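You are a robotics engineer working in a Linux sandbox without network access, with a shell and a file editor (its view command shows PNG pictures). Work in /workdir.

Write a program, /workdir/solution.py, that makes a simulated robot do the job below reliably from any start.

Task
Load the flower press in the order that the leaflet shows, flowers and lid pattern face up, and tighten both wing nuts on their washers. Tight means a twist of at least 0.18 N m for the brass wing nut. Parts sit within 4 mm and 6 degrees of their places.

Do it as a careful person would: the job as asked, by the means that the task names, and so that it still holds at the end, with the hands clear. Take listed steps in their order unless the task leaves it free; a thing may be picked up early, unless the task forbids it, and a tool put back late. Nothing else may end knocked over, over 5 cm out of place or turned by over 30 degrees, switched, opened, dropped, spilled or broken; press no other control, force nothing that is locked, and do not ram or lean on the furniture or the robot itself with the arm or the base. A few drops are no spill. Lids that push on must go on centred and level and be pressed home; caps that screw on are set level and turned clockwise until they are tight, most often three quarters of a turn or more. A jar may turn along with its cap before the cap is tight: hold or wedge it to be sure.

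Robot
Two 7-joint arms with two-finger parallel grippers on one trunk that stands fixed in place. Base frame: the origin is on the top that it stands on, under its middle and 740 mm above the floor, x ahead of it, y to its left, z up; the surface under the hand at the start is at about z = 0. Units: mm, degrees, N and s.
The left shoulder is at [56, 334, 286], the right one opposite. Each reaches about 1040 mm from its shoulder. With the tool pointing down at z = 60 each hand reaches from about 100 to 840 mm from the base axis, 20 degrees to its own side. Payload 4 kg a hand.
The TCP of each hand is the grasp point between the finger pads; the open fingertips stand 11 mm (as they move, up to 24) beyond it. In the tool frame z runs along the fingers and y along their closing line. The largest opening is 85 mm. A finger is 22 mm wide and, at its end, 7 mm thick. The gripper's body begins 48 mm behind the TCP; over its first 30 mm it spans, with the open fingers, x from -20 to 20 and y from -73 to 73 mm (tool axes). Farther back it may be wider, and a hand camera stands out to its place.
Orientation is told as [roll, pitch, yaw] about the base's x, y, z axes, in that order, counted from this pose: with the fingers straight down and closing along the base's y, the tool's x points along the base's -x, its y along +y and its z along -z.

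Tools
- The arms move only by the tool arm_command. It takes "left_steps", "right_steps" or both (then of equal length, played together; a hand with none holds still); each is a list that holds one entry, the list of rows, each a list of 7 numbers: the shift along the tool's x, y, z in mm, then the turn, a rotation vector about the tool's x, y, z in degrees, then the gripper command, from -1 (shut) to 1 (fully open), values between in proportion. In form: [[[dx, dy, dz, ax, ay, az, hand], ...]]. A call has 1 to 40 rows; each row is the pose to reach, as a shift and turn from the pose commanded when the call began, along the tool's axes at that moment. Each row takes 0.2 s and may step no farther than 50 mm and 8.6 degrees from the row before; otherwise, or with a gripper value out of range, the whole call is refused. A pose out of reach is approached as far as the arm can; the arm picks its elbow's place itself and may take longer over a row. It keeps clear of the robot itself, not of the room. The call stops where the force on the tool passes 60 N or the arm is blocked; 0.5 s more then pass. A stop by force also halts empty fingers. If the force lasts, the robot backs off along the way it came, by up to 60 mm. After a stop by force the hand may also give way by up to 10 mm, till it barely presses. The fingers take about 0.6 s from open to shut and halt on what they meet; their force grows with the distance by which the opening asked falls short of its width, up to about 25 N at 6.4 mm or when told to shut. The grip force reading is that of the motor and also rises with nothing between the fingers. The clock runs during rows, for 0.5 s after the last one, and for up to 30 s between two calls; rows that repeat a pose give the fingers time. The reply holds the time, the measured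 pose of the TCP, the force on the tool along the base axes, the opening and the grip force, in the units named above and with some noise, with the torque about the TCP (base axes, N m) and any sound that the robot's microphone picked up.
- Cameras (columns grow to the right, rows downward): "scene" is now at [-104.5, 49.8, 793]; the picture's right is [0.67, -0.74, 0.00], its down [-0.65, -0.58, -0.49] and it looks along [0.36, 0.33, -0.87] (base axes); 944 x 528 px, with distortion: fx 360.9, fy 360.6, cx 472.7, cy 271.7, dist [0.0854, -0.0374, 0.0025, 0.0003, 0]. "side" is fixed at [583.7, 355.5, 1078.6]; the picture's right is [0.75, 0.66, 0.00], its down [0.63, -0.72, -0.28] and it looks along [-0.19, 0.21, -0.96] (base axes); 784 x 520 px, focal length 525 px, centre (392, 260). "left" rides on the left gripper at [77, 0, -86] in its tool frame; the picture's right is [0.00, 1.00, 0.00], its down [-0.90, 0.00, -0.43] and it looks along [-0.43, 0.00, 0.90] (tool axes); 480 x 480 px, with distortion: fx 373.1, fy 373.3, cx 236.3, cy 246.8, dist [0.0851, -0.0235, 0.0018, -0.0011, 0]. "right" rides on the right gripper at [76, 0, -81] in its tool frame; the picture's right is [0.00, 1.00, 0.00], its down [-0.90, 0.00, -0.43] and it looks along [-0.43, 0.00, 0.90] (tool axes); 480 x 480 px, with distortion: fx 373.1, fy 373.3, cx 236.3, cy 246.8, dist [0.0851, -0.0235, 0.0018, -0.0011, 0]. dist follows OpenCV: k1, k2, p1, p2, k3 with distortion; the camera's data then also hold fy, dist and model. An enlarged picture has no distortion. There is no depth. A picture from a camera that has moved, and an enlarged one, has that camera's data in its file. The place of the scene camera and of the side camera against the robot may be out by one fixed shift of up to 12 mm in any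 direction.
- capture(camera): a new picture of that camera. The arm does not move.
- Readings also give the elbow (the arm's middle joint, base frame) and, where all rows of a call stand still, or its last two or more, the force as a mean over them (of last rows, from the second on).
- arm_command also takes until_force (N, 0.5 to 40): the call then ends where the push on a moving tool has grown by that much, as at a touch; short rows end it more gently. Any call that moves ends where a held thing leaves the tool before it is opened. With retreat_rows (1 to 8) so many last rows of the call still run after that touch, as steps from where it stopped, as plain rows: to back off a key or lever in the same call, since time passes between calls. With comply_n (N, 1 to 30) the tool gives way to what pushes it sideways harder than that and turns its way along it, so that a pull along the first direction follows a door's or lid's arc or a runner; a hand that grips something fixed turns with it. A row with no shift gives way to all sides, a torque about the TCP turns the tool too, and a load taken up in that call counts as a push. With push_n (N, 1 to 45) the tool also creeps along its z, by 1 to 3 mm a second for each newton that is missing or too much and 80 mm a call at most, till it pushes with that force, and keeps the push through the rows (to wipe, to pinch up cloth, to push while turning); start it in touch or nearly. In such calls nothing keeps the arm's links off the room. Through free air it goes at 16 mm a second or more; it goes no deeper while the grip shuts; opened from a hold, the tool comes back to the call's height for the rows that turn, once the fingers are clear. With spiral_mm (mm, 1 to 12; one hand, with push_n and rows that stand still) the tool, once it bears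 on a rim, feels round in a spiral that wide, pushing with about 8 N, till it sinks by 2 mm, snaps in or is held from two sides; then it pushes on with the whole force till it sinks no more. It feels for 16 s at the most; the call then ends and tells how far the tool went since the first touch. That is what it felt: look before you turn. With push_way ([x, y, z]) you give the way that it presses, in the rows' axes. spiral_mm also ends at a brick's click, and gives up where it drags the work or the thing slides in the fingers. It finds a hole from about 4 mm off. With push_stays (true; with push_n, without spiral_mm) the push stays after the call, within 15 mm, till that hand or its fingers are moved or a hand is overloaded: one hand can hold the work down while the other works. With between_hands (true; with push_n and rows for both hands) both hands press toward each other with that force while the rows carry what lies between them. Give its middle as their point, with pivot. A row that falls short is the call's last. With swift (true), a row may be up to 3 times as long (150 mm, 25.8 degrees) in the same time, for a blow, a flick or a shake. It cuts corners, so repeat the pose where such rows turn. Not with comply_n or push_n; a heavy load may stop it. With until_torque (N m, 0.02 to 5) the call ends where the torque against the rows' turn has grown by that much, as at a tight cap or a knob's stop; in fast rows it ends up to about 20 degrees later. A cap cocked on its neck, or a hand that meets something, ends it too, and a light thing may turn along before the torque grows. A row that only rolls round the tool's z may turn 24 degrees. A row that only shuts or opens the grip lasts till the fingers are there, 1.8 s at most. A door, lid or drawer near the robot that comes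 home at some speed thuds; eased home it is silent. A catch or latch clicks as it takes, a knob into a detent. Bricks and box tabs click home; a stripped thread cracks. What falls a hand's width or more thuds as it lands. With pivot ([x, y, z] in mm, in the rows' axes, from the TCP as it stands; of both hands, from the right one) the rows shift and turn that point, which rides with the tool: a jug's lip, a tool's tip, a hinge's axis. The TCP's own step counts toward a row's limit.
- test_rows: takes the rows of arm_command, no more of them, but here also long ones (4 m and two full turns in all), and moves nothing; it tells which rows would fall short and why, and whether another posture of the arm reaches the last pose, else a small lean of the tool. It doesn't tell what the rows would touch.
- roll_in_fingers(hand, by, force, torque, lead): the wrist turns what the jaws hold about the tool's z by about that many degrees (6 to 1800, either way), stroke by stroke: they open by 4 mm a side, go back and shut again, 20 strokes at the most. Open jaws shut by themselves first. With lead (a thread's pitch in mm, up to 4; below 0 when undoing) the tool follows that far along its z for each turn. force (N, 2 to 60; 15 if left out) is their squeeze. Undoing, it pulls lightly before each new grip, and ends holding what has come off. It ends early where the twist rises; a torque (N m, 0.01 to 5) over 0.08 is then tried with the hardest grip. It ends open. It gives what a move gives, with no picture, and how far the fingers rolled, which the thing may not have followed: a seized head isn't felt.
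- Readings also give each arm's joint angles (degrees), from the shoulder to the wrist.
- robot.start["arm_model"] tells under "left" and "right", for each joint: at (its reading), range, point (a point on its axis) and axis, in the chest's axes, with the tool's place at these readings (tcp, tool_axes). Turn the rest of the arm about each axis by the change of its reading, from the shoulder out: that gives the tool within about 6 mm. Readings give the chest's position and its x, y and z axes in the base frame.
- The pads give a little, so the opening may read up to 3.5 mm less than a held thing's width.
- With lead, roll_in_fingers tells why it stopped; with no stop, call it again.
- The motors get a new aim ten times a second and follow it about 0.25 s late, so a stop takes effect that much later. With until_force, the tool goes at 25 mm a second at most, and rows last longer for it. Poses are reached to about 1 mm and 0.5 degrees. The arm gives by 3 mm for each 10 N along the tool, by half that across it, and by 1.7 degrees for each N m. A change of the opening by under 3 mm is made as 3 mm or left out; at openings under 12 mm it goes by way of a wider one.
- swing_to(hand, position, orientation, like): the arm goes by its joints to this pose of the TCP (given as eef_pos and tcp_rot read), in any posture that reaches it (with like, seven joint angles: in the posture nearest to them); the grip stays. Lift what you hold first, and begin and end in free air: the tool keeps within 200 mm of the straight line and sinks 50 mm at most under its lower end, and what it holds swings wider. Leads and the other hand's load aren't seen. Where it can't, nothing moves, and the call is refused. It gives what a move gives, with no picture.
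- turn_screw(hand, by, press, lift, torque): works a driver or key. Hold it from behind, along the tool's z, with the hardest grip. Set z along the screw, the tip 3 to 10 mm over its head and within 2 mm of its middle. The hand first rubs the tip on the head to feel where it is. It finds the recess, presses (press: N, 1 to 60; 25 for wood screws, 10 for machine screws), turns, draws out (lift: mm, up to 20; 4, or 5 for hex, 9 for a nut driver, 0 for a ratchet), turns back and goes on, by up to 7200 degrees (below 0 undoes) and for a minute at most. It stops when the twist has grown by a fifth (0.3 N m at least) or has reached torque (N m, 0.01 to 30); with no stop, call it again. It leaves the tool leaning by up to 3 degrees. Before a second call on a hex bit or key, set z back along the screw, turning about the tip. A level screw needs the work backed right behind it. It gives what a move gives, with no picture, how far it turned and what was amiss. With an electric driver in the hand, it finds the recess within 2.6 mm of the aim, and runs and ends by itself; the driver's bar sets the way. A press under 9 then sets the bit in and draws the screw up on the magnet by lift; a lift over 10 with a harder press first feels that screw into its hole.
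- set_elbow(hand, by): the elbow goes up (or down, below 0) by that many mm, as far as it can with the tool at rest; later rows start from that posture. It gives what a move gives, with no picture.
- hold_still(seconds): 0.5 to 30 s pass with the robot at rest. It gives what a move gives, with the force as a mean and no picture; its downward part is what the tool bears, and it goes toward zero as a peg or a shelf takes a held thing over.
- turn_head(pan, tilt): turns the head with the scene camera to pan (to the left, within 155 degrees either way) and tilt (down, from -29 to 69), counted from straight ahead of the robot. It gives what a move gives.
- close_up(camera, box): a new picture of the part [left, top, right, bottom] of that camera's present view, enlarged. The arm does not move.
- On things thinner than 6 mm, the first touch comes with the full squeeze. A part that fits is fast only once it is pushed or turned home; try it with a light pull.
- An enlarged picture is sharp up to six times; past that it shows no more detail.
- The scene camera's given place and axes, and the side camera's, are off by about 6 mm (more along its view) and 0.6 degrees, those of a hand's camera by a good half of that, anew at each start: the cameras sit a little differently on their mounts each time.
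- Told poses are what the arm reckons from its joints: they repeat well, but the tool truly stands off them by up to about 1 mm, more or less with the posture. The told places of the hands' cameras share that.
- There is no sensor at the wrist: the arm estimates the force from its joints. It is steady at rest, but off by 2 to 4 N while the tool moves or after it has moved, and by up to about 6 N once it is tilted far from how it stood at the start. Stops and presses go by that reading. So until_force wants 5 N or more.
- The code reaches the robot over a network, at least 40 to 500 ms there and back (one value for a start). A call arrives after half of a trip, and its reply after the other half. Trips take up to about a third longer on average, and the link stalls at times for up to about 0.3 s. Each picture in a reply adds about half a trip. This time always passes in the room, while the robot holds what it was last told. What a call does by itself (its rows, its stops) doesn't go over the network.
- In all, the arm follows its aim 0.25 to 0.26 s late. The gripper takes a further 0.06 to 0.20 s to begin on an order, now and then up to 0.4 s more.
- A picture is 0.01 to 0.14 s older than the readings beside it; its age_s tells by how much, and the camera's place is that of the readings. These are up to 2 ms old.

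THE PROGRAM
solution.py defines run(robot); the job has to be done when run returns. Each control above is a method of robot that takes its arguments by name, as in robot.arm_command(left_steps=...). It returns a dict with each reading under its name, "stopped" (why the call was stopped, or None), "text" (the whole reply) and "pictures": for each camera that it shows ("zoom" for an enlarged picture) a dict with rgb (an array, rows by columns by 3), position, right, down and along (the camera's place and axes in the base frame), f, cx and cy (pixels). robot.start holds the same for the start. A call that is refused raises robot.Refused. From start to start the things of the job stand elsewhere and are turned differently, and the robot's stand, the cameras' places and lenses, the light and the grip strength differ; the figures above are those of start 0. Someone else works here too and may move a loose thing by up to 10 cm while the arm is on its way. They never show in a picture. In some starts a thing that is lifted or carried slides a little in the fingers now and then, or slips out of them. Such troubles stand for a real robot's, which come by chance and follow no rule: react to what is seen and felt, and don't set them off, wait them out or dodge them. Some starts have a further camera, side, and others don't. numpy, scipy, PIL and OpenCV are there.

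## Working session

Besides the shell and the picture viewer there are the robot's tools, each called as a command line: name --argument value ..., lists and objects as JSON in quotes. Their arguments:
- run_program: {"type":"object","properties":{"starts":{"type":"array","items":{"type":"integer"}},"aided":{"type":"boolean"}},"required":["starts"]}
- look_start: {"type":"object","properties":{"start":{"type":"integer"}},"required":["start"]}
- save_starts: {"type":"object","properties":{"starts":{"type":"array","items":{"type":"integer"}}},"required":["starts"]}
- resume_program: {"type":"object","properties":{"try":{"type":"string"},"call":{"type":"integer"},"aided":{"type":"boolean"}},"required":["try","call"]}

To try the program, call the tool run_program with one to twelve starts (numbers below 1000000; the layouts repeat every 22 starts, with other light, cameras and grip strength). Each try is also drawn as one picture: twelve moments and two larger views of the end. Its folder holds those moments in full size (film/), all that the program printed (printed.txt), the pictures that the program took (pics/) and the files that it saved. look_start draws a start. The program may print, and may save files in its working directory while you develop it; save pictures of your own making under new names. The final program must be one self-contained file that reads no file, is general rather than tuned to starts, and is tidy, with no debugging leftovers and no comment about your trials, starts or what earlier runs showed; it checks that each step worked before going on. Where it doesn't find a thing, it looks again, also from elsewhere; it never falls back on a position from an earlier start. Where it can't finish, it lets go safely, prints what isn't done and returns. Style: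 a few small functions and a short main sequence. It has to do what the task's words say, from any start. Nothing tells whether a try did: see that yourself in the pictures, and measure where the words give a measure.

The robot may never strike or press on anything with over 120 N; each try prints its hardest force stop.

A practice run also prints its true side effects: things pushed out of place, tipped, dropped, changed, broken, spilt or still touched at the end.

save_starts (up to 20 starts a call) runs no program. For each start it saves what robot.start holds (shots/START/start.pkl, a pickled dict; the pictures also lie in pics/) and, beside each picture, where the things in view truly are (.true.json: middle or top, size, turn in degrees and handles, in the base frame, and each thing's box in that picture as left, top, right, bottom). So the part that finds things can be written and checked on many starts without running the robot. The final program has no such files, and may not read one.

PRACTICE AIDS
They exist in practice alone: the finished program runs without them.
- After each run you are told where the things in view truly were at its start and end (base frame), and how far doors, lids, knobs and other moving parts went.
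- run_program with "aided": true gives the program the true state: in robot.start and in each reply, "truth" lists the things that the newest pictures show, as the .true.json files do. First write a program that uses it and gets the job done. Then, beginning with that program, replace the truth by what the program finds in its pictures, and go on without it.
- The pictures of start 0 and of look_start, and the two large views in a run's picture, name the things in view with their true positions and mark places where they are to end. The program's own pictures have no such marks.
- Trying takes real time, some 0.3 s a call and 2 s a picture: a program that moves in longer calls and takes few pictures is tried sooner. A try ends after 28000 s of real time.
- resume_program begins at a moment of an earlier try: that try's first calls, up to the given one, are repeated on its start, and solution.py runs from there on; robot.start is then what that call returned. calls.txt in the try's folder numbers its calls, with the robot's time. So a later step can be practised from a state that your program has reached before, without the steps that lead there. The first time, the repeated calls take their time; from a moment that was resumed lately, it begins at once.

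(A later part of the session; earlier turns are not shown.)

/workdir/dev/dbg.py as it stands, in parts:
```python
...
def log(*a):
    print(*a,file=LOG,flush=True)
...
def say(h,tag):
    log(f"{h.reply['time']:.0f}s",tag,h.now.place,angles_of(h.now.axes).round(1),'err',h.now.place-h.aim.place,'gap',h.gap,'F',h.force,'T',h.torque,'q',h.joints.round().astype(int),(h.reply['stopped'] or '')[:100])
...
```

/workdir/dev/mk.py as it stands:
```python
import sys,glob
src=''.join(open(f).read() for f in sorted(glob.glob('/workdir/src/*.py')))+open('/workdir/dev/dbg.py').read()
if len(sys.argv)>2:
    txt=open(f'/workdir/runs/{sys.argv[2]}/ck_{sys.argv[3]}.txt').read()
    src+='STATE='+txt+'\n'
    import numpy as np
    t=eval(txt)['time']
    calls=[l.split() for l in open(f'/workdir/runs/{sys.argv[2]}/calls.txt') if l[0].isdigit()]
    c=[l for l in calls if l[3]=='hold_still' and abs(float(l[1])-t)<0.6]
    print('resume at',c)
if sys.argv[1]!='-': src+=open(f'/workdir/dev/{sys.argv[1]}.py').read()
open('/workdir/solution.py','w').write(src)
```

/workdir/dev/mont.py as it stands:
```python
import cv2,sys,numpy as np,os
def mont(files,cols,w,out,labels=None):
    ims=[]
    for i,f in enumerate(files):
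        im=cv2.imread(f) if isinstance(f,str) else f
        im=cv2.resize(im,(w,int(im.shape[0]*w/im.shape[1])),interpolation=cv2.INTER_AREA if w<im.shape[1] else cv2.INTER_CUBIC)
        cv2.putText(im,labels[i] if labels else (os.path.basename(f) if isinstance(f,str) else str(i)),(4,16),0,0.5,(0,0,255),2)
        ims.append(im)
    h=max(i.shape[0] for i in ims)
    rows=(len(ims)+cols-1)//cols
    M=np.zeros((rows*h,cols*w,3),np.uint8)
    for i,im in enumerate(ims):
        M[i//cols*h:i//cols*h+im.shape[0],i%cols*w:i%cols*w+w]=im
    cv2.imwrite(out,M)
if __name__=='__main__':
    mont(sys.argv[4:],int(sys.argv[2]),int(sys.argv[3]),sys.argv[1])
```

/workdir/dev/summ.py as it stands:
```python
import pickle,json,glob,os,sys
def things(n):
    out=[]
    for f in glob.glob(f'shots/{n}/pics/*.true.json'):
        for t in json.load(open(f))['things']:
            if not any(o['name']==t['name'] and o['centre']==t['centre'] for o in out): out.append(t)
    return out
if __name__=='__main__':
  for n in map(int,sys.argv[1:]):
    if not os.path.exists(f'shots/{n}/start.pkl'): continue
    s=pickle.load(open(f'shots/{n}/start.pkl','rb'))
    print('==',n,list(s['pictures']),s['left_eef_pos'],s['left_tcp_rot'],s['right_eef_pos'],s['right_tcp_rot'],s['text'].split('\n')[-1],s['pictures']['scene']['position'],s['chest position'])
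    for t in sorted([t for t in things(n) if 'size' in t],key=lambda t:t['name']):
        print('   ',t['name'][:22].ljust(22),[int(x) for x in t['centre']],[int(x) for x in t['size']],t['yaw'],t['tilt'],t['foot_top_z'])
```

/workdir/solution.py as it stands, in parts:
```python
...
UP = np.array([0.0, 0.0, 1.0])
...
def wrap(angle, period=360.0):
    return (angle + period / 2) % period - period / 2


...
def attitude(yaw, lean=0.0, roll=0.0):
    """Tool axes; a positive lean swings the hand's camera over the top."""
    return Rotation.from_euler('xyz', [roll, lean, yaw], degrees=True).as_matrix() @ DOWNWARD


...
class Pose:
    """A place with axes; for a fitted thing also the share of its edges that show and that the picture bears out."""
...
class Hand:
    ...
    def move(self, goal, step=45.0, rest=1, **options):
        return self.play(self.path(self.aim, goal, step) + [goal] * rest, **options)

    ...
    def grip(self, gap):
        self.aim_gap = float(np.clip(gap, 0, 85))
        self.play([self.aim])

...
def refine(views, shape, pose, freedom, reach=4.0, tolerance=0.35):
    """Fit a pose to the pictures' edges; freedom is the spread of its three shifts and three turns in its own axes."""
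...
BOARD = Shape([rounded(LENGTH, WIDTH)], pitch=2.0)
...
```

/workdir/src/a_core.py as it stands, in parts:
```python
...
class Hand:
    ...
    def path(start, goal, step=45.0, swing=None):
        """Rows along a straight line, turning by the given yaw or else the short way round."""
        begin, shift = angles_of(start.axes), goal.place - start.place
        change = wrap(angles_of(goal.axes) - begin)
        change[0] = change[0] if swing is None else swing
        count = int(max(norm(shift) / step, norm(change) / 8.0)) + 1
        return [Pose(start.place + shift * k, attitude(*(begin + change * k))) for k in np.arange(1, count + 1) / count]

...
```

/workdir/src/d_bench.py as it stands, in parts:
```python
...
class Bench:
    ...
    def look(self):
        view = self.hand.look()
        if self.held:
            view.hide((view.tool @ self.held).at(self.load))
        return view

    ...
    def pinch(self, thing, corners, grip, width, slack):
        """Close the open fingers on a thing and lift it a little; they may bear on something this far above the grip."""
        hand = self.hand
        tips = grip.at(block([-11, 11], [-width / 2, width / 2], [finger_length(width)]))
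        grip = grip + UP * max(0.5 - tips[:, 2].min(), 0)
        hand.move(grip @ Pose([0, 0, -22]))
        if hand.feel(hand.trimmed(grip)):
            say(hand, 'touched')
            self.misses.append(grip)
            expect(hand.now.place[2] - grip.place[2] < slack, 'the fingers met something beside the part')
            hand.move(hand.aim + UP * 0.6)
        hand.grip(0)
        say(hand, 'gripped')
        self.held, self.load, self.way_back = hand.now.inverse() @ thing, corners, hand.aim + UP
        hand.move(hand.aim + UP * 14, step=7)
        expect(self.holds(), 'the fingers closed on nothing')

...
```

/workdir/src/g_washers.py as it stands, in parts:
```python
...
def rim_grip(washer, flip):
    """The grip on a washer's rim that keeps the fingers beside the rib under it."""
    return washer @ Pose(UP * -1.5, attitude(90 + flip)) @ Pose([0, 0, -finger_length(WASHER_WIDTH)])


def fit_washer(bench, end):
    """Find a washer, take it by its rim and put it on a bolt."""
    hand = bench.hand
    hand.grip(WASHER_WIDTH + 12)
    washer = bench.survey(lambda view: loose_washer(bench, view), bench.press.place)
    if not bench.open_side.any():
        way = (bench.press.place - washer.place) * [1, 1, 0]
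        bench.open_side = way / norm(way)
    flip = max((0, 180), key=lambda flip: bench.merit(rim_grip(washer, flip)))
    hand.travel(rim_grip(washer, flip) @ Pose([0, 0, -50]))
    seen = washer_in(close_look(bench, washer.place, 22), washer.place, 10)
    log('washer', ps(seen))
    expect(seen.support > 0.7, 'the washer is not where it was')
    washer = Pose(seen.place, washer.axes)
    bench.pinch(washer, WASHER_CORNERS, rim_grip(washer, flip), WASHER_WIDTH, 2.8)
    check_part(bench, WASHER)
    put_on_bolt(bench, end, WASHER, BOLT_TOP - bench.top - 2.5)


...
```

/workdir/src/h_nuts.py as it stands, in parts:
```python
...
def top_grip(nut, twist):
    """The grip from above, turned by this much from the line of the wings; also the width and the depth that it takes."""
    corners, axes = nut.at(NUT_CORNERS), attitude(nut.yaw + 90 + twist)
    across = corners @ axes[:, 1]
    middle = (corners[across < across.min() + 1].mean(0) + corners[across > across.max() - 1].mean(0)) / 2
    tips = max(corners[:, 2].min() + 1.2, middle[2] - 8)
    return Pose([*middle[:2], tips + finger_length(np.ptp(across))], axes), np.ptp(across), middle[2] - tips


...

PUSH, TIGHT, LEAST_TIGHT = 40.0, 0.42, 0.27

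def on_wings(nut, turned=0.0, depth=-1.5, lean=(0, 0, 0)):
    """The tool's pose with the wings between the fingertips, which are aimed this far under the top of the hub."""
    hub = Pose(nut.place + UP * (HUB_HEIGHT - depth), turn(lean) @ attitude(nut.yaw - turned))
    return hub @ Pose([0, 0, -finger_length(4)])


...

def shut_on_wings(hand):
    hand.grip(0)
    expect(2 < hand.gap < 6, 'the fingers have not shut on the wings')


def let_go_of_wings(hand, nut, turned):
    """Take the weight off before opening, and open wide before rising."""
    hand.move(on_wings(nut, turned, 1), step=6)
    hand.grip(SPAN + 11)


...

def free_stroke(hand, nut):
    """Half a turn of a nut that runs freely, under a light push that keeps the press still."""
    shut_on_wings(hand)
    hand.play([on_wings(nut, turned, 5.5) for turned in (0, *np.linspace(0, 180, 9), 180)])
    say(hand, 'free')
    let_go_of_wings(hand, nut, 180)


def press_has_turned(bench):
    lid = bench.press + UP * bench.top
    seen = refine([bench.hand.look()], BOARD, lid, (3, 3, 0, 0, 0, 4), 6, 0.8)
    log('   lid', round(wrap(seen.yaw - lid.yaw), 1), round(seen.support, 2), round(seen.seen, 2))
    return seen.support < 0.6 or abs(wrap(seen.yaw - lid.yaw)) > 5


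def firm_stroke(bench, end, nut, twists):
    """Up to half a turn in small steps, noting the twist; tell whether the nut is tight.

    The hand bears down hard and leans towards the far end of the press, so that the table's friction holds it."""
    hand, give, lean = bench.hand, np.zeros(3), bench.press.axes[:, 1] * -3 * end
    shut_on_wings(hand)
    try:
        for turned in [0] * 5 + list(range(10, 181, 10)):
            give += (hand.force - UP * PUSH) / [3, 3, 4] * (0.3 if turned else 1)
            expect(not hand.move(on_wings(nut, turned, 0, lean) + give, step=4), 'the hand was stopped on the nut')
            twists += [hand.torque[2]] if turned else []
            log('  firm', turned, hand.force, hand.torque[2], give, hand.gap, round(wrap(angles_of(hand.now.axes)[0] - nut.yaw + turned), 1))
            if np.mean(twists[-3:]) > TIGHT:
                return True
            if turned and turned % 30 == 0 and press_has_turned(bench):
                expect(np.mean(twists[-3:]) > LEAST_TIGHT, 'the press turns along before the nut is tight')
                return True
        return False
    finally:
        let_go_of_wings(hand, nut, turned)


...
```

```bash
cd /workdir; sed -n '212,241p;285,316p;366,390p' runs/026_start9/log.txt | sed 's/ T \[/ T[/; s/ q \[.*//' | cut -c1-150; python - <<'E'
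import sys;sys.path.insert(0,'dev')
from mont import mont
import cv2
p='runs/026_start0/pics/'
mont([cv2.imread(p+f) for f in ('308_zoom.png','311_left.png','312_zoom.png')],3,420,'view/a.png')
E
```

```text
569s free [ 539.1 -627.5   95.9] [52.  -0.3 -0.1] err [0.55 0.25 5.65] gap 3.1 F [-3.2  1.6  8.5] T[ 0.1  -0.03  0.01]
580s free [ 538.5 -627.3   94.4] [52.3 -0.3  0.1] err [-0.05  0.45  4.65] gap 3.1 F [-2.3  3.8  8.2] T[-0.21 -0.16 -0.13]
591s free [ 538.2 -627.6   94.4] [52.1 -0.5  0. ] err [-0.35  0.15  5.15] gap 3.1 F [-2.1  2.2  8.8] T[ 0.01 -0.07 -0.05]
602s free [ 538.4 -627.7   93.9] [51.9 -0.3  0.1] err [-0.15  0.05  5.15] gap 3.1 F [-3.6  2.2  7.6] T[-0.07  0.04 -0.04]
612s free [ 538.  -627.9   93.7] [52.  -0.1  0.2] err [-0.55 -0.15  5.45] gap 3.1 F [-3.5  2.8  9.4] T[-0.15 -0.01 -0.03]
623s free [ 538.6 -627.8   93.1] [52.  -0.3  0. ] err [ 0.05 -0.05  5.35] gap 3.1 F [-3.7  2.6 10.8] T[-0.09 -0.06  0.04]
634s free [ 538.3 -627.5   92.7] [51.9 -0.3  0.1] err [-0.25  0.25  5.45] gap 3.1 F [-3.4  1.4  9.4] T[ 0.05 -0.13  0.02]
645s free [ 538.4 -628.3   91.8] [51.9 -0.4 -0. ] err [-0.15 -0.55  5.05] gap 3.1 F [-3.4 -0.1  8. ] T[ 0.29  0.05 -0.05]
655s free [ 538.1 -627.9   91.1] [52.2 -0.2  0.2] err [-0.45 -0.15  4.85] gap 3.1 F [-4.   0.4  8.9] T[ 0.03  0.02 -0.02]
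666s free [ 538.3 -627.7   90.8] [51.9 -0.3  0.1] err [-0.25  0.05  5.05] gap 3.1 F [-3.1  2.   7.9] T[-0.1   0.08 -0.05]
678s free [ 538.2 -627.8   90.3] [52.  -0.3  0.2] err [-0.35 -0.05  5.05] gap 3.1 F [-2.6  0.8  7.4] T[0.16 0.04 0.04]
689s free [ 538.4 -627.9   90.1] [51.9 -0.2  0.2] err [-0.15 -0.15  5.35] gap 3.1 F [-3.2  1.6  9.7] T[-0.16  0.2   0.05]
  firm 0 [-5.6  1.5 16.4] -0.04 [-0.13 -0.27 -9.78] 3.1 0.2
  firm 0 [-3.9  0.9 23.1] -0.02 [ -2.     0.23 -15.68] 3.1 0.2
  firm 0 [-3.   1.2 28.9] -0.01 [ -3.3    0.53 -19.9 ] 3.1 0.2
  firm 0 [-3.4  0.7 33.4] 0.03 [ -4.3    0.93 -22.67] 3.1 0.2
  firm 0 [-2.2  0.9 36.2] 0.02 [ -5.43   1.17 -24.32] 3.1 0.2
  firm 10 [-2.3  0.4 35.8] -0.03 [ -5.65   1.26 -24.61] 3.1 0.4
  firm 20 [-2.2  1.8 36.6] 0.15 [ -5.88   1.3  -24.92] 3.1 0.6
  firm 30 [-0.7  1.  37. ] 0.23 [ -6.1    1.48 -25.18] 3.7 0.7
   lid -0.4 1.0 0.47
  firm 40 [-1.5  1.5 37.4] 0.22 [ -6.17   1.58 -25.4 ] 3.7 0.7
  firm 50 [-1.8 -1.  36.9] 0.23 [ -6.32   1.73 -25.6 ] 3.7 0.9
  firm 60 [ 0.2 -0.3 36.4] 0.28 [ -6.5    1.63 -25.83] 3.7 0.7
   lid -0.7 1.0 0.44
  firm 70 [-0.6 -2.  36.8] 0.38 [ -6.48   1.6  -26.1 ] 4.1 1.2
  firm 80 [-0.2 -0.2 36.6] 0.37 [ -6.54   1.4  -26.34] 4.1 1.2
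  firm 90 [-2.1  1.6 39.2] 0.45 [ -6.56   1.38 -26.6 ] 4.4 1.3
   lid -2.0 1.0 0.32
  firm 100 [-1.8  1.1 38.5] 0.47 [ -6.77   1.54 -26.66] 4.8 1.5
910s free [ 641.  -524.1   95.5] [45.7 -0.3  0.1] err [ 0.04 -0.39  5.41] gap 3.1 F [-3.1  2.1  7.4] T[-0.17 -0.03 -0.11]
921s free [ 641.7 -522.6   95.6] [45.5 -0.5  0. ] err [0.74 1.11 6.01] gap 3.1 F [-2.8  2.4  8.5] T[ 0.08 -0.12 -0.09]
933s free [ 642.2 -522.3   94.9] [45.6 -0.4 -0.2] err [1.24 1.41 5.81] gap 3.1 F [-1.1  2.5  5.7] T[ 0.02 -0.26 -0.04]
943s free [ 642.2 -522.7   94.3] [45.8 -0.5 -0.1] err [1.24 1.01 5.71] gap 3.1 F [-1.5  2.5  8.6] T[-0.1  -0.12 -0.07]
954s free [ 642.3 -522.3   94. ] [45.7 -0.6 -0.1] err [1.34 1.41 5.91] gap 3.1 F [-1.6  3.3  8.3] T[-0.08 -0.11 -0.02]
966s free [ 642.3 -522.4   93.5] [45.6 -0.7 -0.2] err [1.34 1.31 5.91] gap 3.1 F [0.2 1.9 8.2] T[ 0.12  0.   -0.05]
977s free [ 642.1 -522.6   92.8] [45.6 -0.6 -0.2] err [1.14 1.11 5.71] gap 3.1 F [-1.3  2.   6.2] T[ 0.09 -0.16 -0.12]
988s free [ 642.6 -521.8   92.2] [45.9 -0.6 -0.2] err [1.64 1.91 5.61] gap 3.1 F [0.5 3.7 6.7] T[-0.04 -0.2   0.05]
999s free [ 640.8 -523.9   92.2] [45.6 -0.3  0. ] err [-0.16 -0.19  6.11] gap 3.1 F [-3.8  0.7  9.1] T[ 0.09 -0.18 -0.05]
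1010s free [ 640.9 -523.7   91.3] [45.7 -0.4  0. ] err [-0.06  0.01  5.71] gap 3.1 F [-3.4  2.   8.8] T[ 0.07 -0.11 -0.05]
  firm 0 [-4.3  1.2 14.9] -0.07 [  0.5   -0.27 -10.12] 3.1 0.0
  firm 0 [-5.4  0.4 22.9] -0.1 [ -0.93   0.13 -16.4 ] 3.1 0.0
  firm 0 [-3.3 -0.2 28. ] -0.08 [ -2.73   0.27 -20.67] 3.1 0.0
  firm 0 [-1.7 -0.4 31.3] -0.08 [ -3.83   0.2  -23.67] 3.1 0.0
  firm 0 [-1.1  0.4 34. ] -0.1 [ -4.4    0.07 -25.85] 3.1 0.0
  firm 10 [-2.2  0.8 34. ] 0.0 [ -4.51   0.11 -26.3 ] 3.1 0.0
  firm 20 [-1.3  1.3 36.4] 0.04 [ -4.73   0.19 -26.75] 3.1 -0.2
  firm 30 [-2.5  0.8 35.9] -0.03 [ -4.86   0.32 -27.02] 3.1 -0.1
   lid -6.1 0.99 0.31
TROUBLE the press turns along before the nut is tight 1032.7 None
top [ 583.28 -569.76   52.6 ] ypr[39.74  0.    0.  ] s0.99/1.00
NUT ON? [ 640.29 -523.12   55.79] ypr[15.86  0.27  0.16] s0.95/1.00 [ 0.88 -0.04 -2.21]
over [ 641.09 -523.66   56.  ] ypr[-164.17    0.21    0.37] s0.95/1.00
  firm 0 [-5.9  2.  15. ] -0.02 [  0.03   0.43 -10.03] 3.1 -0.1
  firm 0 [-6.   2.2 21.7] -0.03 [ -1.93   1.1  -16.27] 3.1 -0.1
  firm 0 [-4.7  1.5 26.7] -0.06 [ -3.93   1.83 -20.85] 3.1 -0.1
  firm 0 [-2.6  0.7 29.7] -0.05 [ -5.5    2.33 -24.17] 3.1 -0.1
  firm 0 [-4.3  1.4 34.2] -0.05 [ -6.37   2.57 -26.75] 3.1 -0.1
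  firm 10 [-1.2  1.9 33.8] -0.01 [ -6.8    2.71 -27.18] 3.1 0.1
  firm 20 [-1.7  1.7 35.6] -0.07 [ -6.92   2.9  -27.65] 3.1 -0.1
  firm 30 [-1.8  1.4 35.8] 0.03 [ -7.09   3.07 -27.98] 3.1 -0.1
   lid -0.3 1.0 0.36
  firm 0 [-3.7  0.  14.5] -0.1 [  0.17  -0.4  -10.18] 3.1 -0.1
  firm 0 [-4.3  0.5 22.3] -0.03 [ -1.07  -0.4  -16.55] 3.1 -0.1
  firm 0 [-3.9  1.2 28.7] -0.05 [ -2.5   -0.23 -20.98] 3.1 -0.2
  firm 0 [-3.3  0.4 31.2] -0.05 [ -3.8    0.17 -23.8 ] 3.1 -0.2
  firm 0 [-1.8  0.3 35.2] -0.05 [ -4.9   0.3 -26. ] 3.1 -0.2
  firm 10 [-3.4  1.5 35.9] 0.08 [ -5.08   0.33 -26.36] 3.1 0.2
  firm 20 [ 0.6  0.3 34.8] -0.02 [ -5.42   0.48 -26.67] 3.1 0.1
  firm 30 [-1.9  1.  37. ] 0.19 [ -5.36   0.51 -27.06] 3.7 -0.0
   lid -0.8 0.92 0.37
  firm 40 [-1.5 -0.1 37.3] 0.14 [ -5.55   0.61 -27.28] 3.7 0.4
  firm 50 [-1.7  0.5 36.2] 0.17 [ -5.7    0.6  -27.49] 3.7 0.3
  firm 60 [ 0.1  1.2 35.4] 0.38 [ -5.87   0.65 -27.77] 4.1 0.6
   lid -1.1 1.0 0.24
  firm 70 [-1.6 -0.3 37.5] 0.37 [ -5.86   0.77 -28.12] 4.1 0.7
  firm 80 [-0.4  0.4 38.5] 0.42 [ -6.02   0.74 -28.3 ] 4.4 0.8
  firm 90 [-2.4  0.5 38.8] 0.43 [ -6.06   0.78 -28.42] 5.4 0.9
   lid -2.7 1.0 0.38
  firm 100 [-0.8 -1.2 37.7] 0.64 [ -6.3    0.83 -28.51] 5.4 1.0
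top [ 579.63 -567.3    52.6 ] ypr[36.08  0.    0.  ] s0.52/1.00
  board lid [ 576.72 -562.46   53.12] ypr[30.74  0.16  1.46] s0.99/1.00 0.68 False
top [ 576.91 -561.82   52.6 ] ypr[30.74  0.    0.  ] s0.98/1.00
NUT ON? [ 640.38 -524.62   54.1 ] ypr[96.57  0.34 -0.32] s0.96/1.00 [ 0.73 -0.11 -3.9 ]
DONE tighten the second wing nut 1174.2
```

View /workdir/view/a.png

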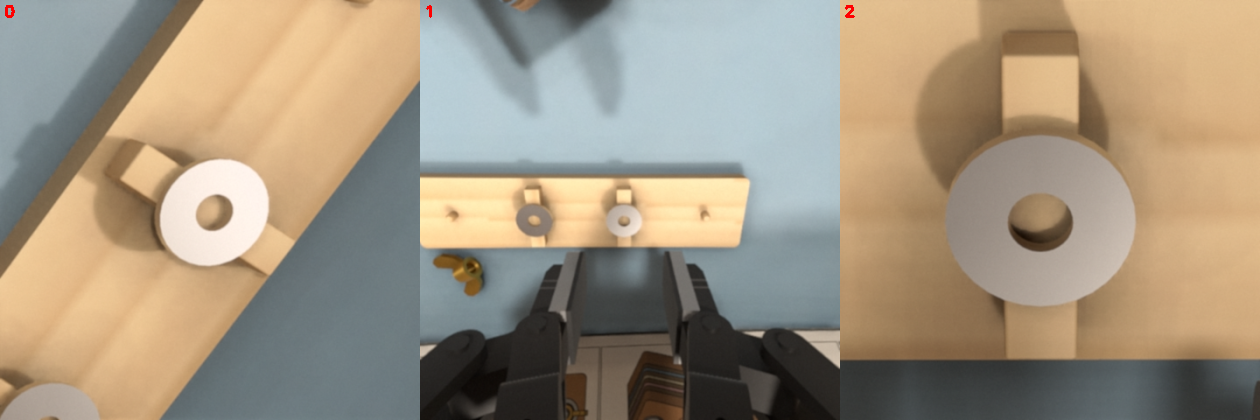

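```bash
cd /workdir; awk '$2>744 && $2<762' runs/026_start9/calls.txt | cut -c1-160 | tr '\n' ';'; python dev/summ.py 9 | grep -i 'nut\|block\|washer'; ls runs/026_start9/pics | grep png | awk -F_ '$1>=500 && $1<=560' | tr '\n' ' '
```

```text
505 746.0 s arm_command;506 747.6 s arm_command;507 747.8 s capture;508 748.2 s close_up;509 751.0 s arm_command;510 752.4 s arm_command;511 752.6 s capture;512 753.0 s close_up;513 755.3 s arm_command;514 757.5 s arm_command;515 758.8 s arm_command;516 760.2 s arm_command;    brass wing nut         [456, -644, 17] [34, 13, 18] 95.0 0 [8.0, 26.0]
    brass wing nut         [762, -382, 6] [34, 13, 18] 18.0 95 [-2.0, 13.0]
    steel washer           [452, -597, 16] [20, 19, 2] 95.0 0 [15.0, 17.0]
    steel washer           [447, -547, 16] [20, 19, 2] 95.0 0 [15.0, 17.0]
524_right.png 528_right.png 533_right.png 539_right.png 541_right.png 543_right.png 544_zoom.png 547_right.png 548_zoom.png 550_right.png 551_zoom.png 555_right.png 556_zoom.png 559_right.png 560_zoom.png 
```

```bash
cd /workdir; ls runs/026_start9/pics | grep png | awk -F_ '$1>=530 && $1<=580' | tr '\n' ' '; python - <<'E'
import sys,json;sys.path.insert(0,'dev')
from mont import mont
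import cv2
p='runs/026_start9/pics/'
mont([cv2.imread(p+f) for f in ('547_right.png','550_right.png','551_zoom.png','555_right.png','556_zoom.png','559_right.png')],3,400,'view/a.png')
E
```

```text
533_right.png 539_right.png 541_right.png 543_right.png 544_zoom.png 547_right.png 548_zoom.png 550_right.png 551_zoom.png 555_right.png 556_zoom.png 559_right.png 560_zoom.png 567_right.png 576_right.png 577_zoom.png 
```

View /workdir/view/a.png

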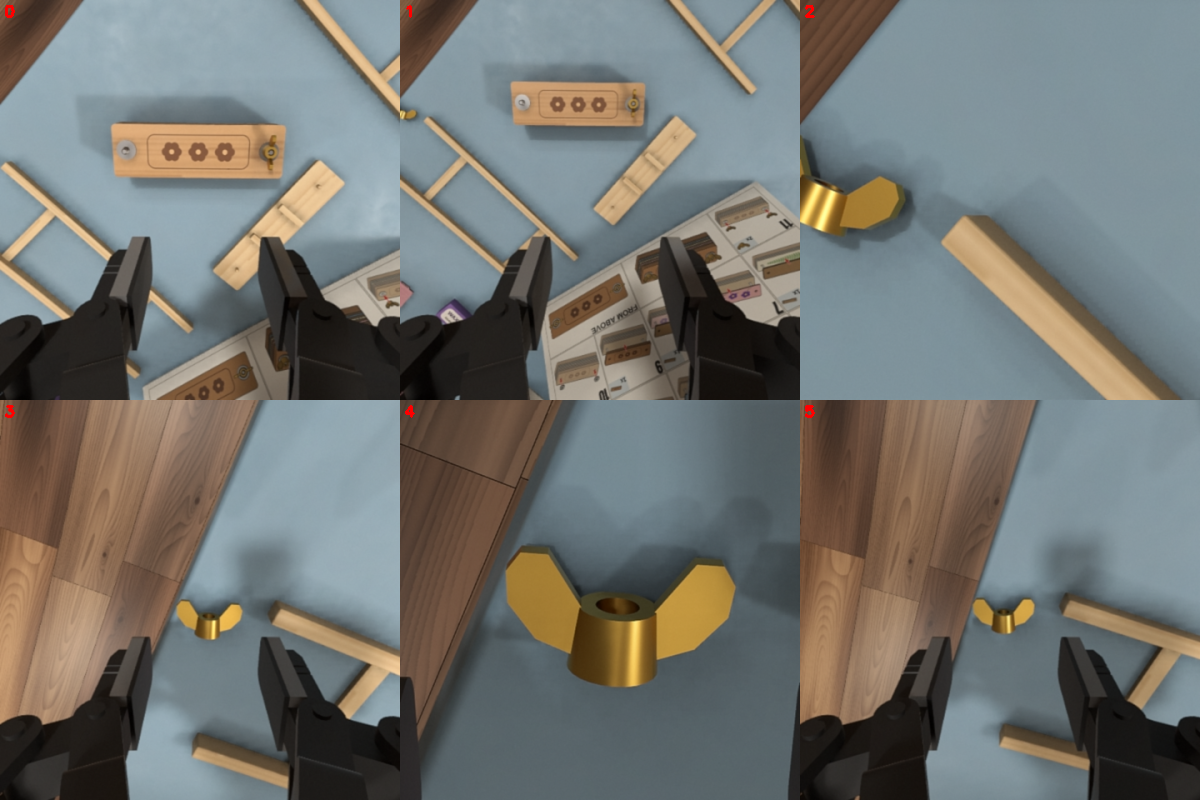

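```bash
cd /workdir; python - <<'E'
import re
def sub(f,a,b):
    s=open('src/'+f).read(); assert s.count(a)==1,(f,a,s.count(a)); open('src/'+f,'w').write(s.replace(a,b))
sub('g_washers.py',"Pose(UP * -1.5, attitude(90 + flip))","Pose(UP * -4, attitude(90 + flip))")
sub('g_washers.py',"BOLT_TOP - bench.top - 2.5)","BOLT_TOP - bench.top - 5)")
sub('d_bench.py',"        hand.grip(0)\n        say(hand, 'gripped')","        say(hand, 'at grip')\n        hand.grip(0)\n        say(hand, 'gripped')")
sub('d_bench.py',"max(0.5 - tips[:, 2].min(), 0)","max(-0.5 - tips[:, 2].min(), 0)")
sub('h_nuts.py',"corners[:, 2].min() + 1.2, middle[2] - 8","corners[:, 2].min() + 0.5, middle[2] - 8")
sub('h_nuts.py','''def press_has_turned(bench):
    lid = bench.press + UP * bench.top
    seen = refine([bench.hand.look()], BOARD, lid, (3, 3, 0, 0, 0, 4), 6, 0.8)
    log('   lid', round(wrap(seen.yaw - lid.yaw), 1), round(seen.support, 2), round(seen.seen, 2))
    return seen.support < 0.6 or abs(wrap(seen.yaw - lid.yaw)) > 5
''','''def follow_press(bench):
    """Look past the fingers at the lid; tell by how much the press has turned since it was last seen."""
    lid = bench.press + UP * bench.top
    seen = refine([bench.hand.look()], BOARD, lid, (3, 3, 0, 0, 0, 4), 6, 0.8)
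    log('   lid', round(wrap(seen.yaw - lid.yaw), 1), round(seen.support, 2), round(seen.seen, 2))
    if seen.support < 0.6:
        return 0.0
    bench.press = seen + UP * -bench.top
    return abs(wrap(seen.yaw - lid.yaw))
''')
sub('h_nuts.py','''    shut_on_wings(hand)
    try:''','''    follow_press(bench)
    shut_on_wings(hand)
    try:''')
sub('h_nuts.py',"turned % 30 == 0 and press_has_turned(bench):","turned % 20 == 0 and follow_press(bench) > 4:")
sub('h_nuts.py','''    finally:
        let_go_of_wings(hand, nut, turned)''','''    finally:
        hand.move(on_wings(nut, turned - 10, 0, lean) + give)
        let_go_of_wings(hand, nut, turned - 10)''')
sub('h_nuts.py',"40.0, 0.42, 0.27","40.0, 0.40, 0.27")
sub('h_nuts.py',"        free_stroke(hand, nut)\n","        free_stroke(hand, nut)\n        follow_press(bench)\n")
E
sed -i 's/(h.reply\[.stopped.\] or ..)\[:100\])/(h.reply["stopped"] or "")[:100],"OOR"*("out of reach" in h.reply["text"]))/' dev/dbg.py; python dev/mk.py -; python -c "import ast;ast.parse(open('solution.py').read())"
```

```text
(no output)
```

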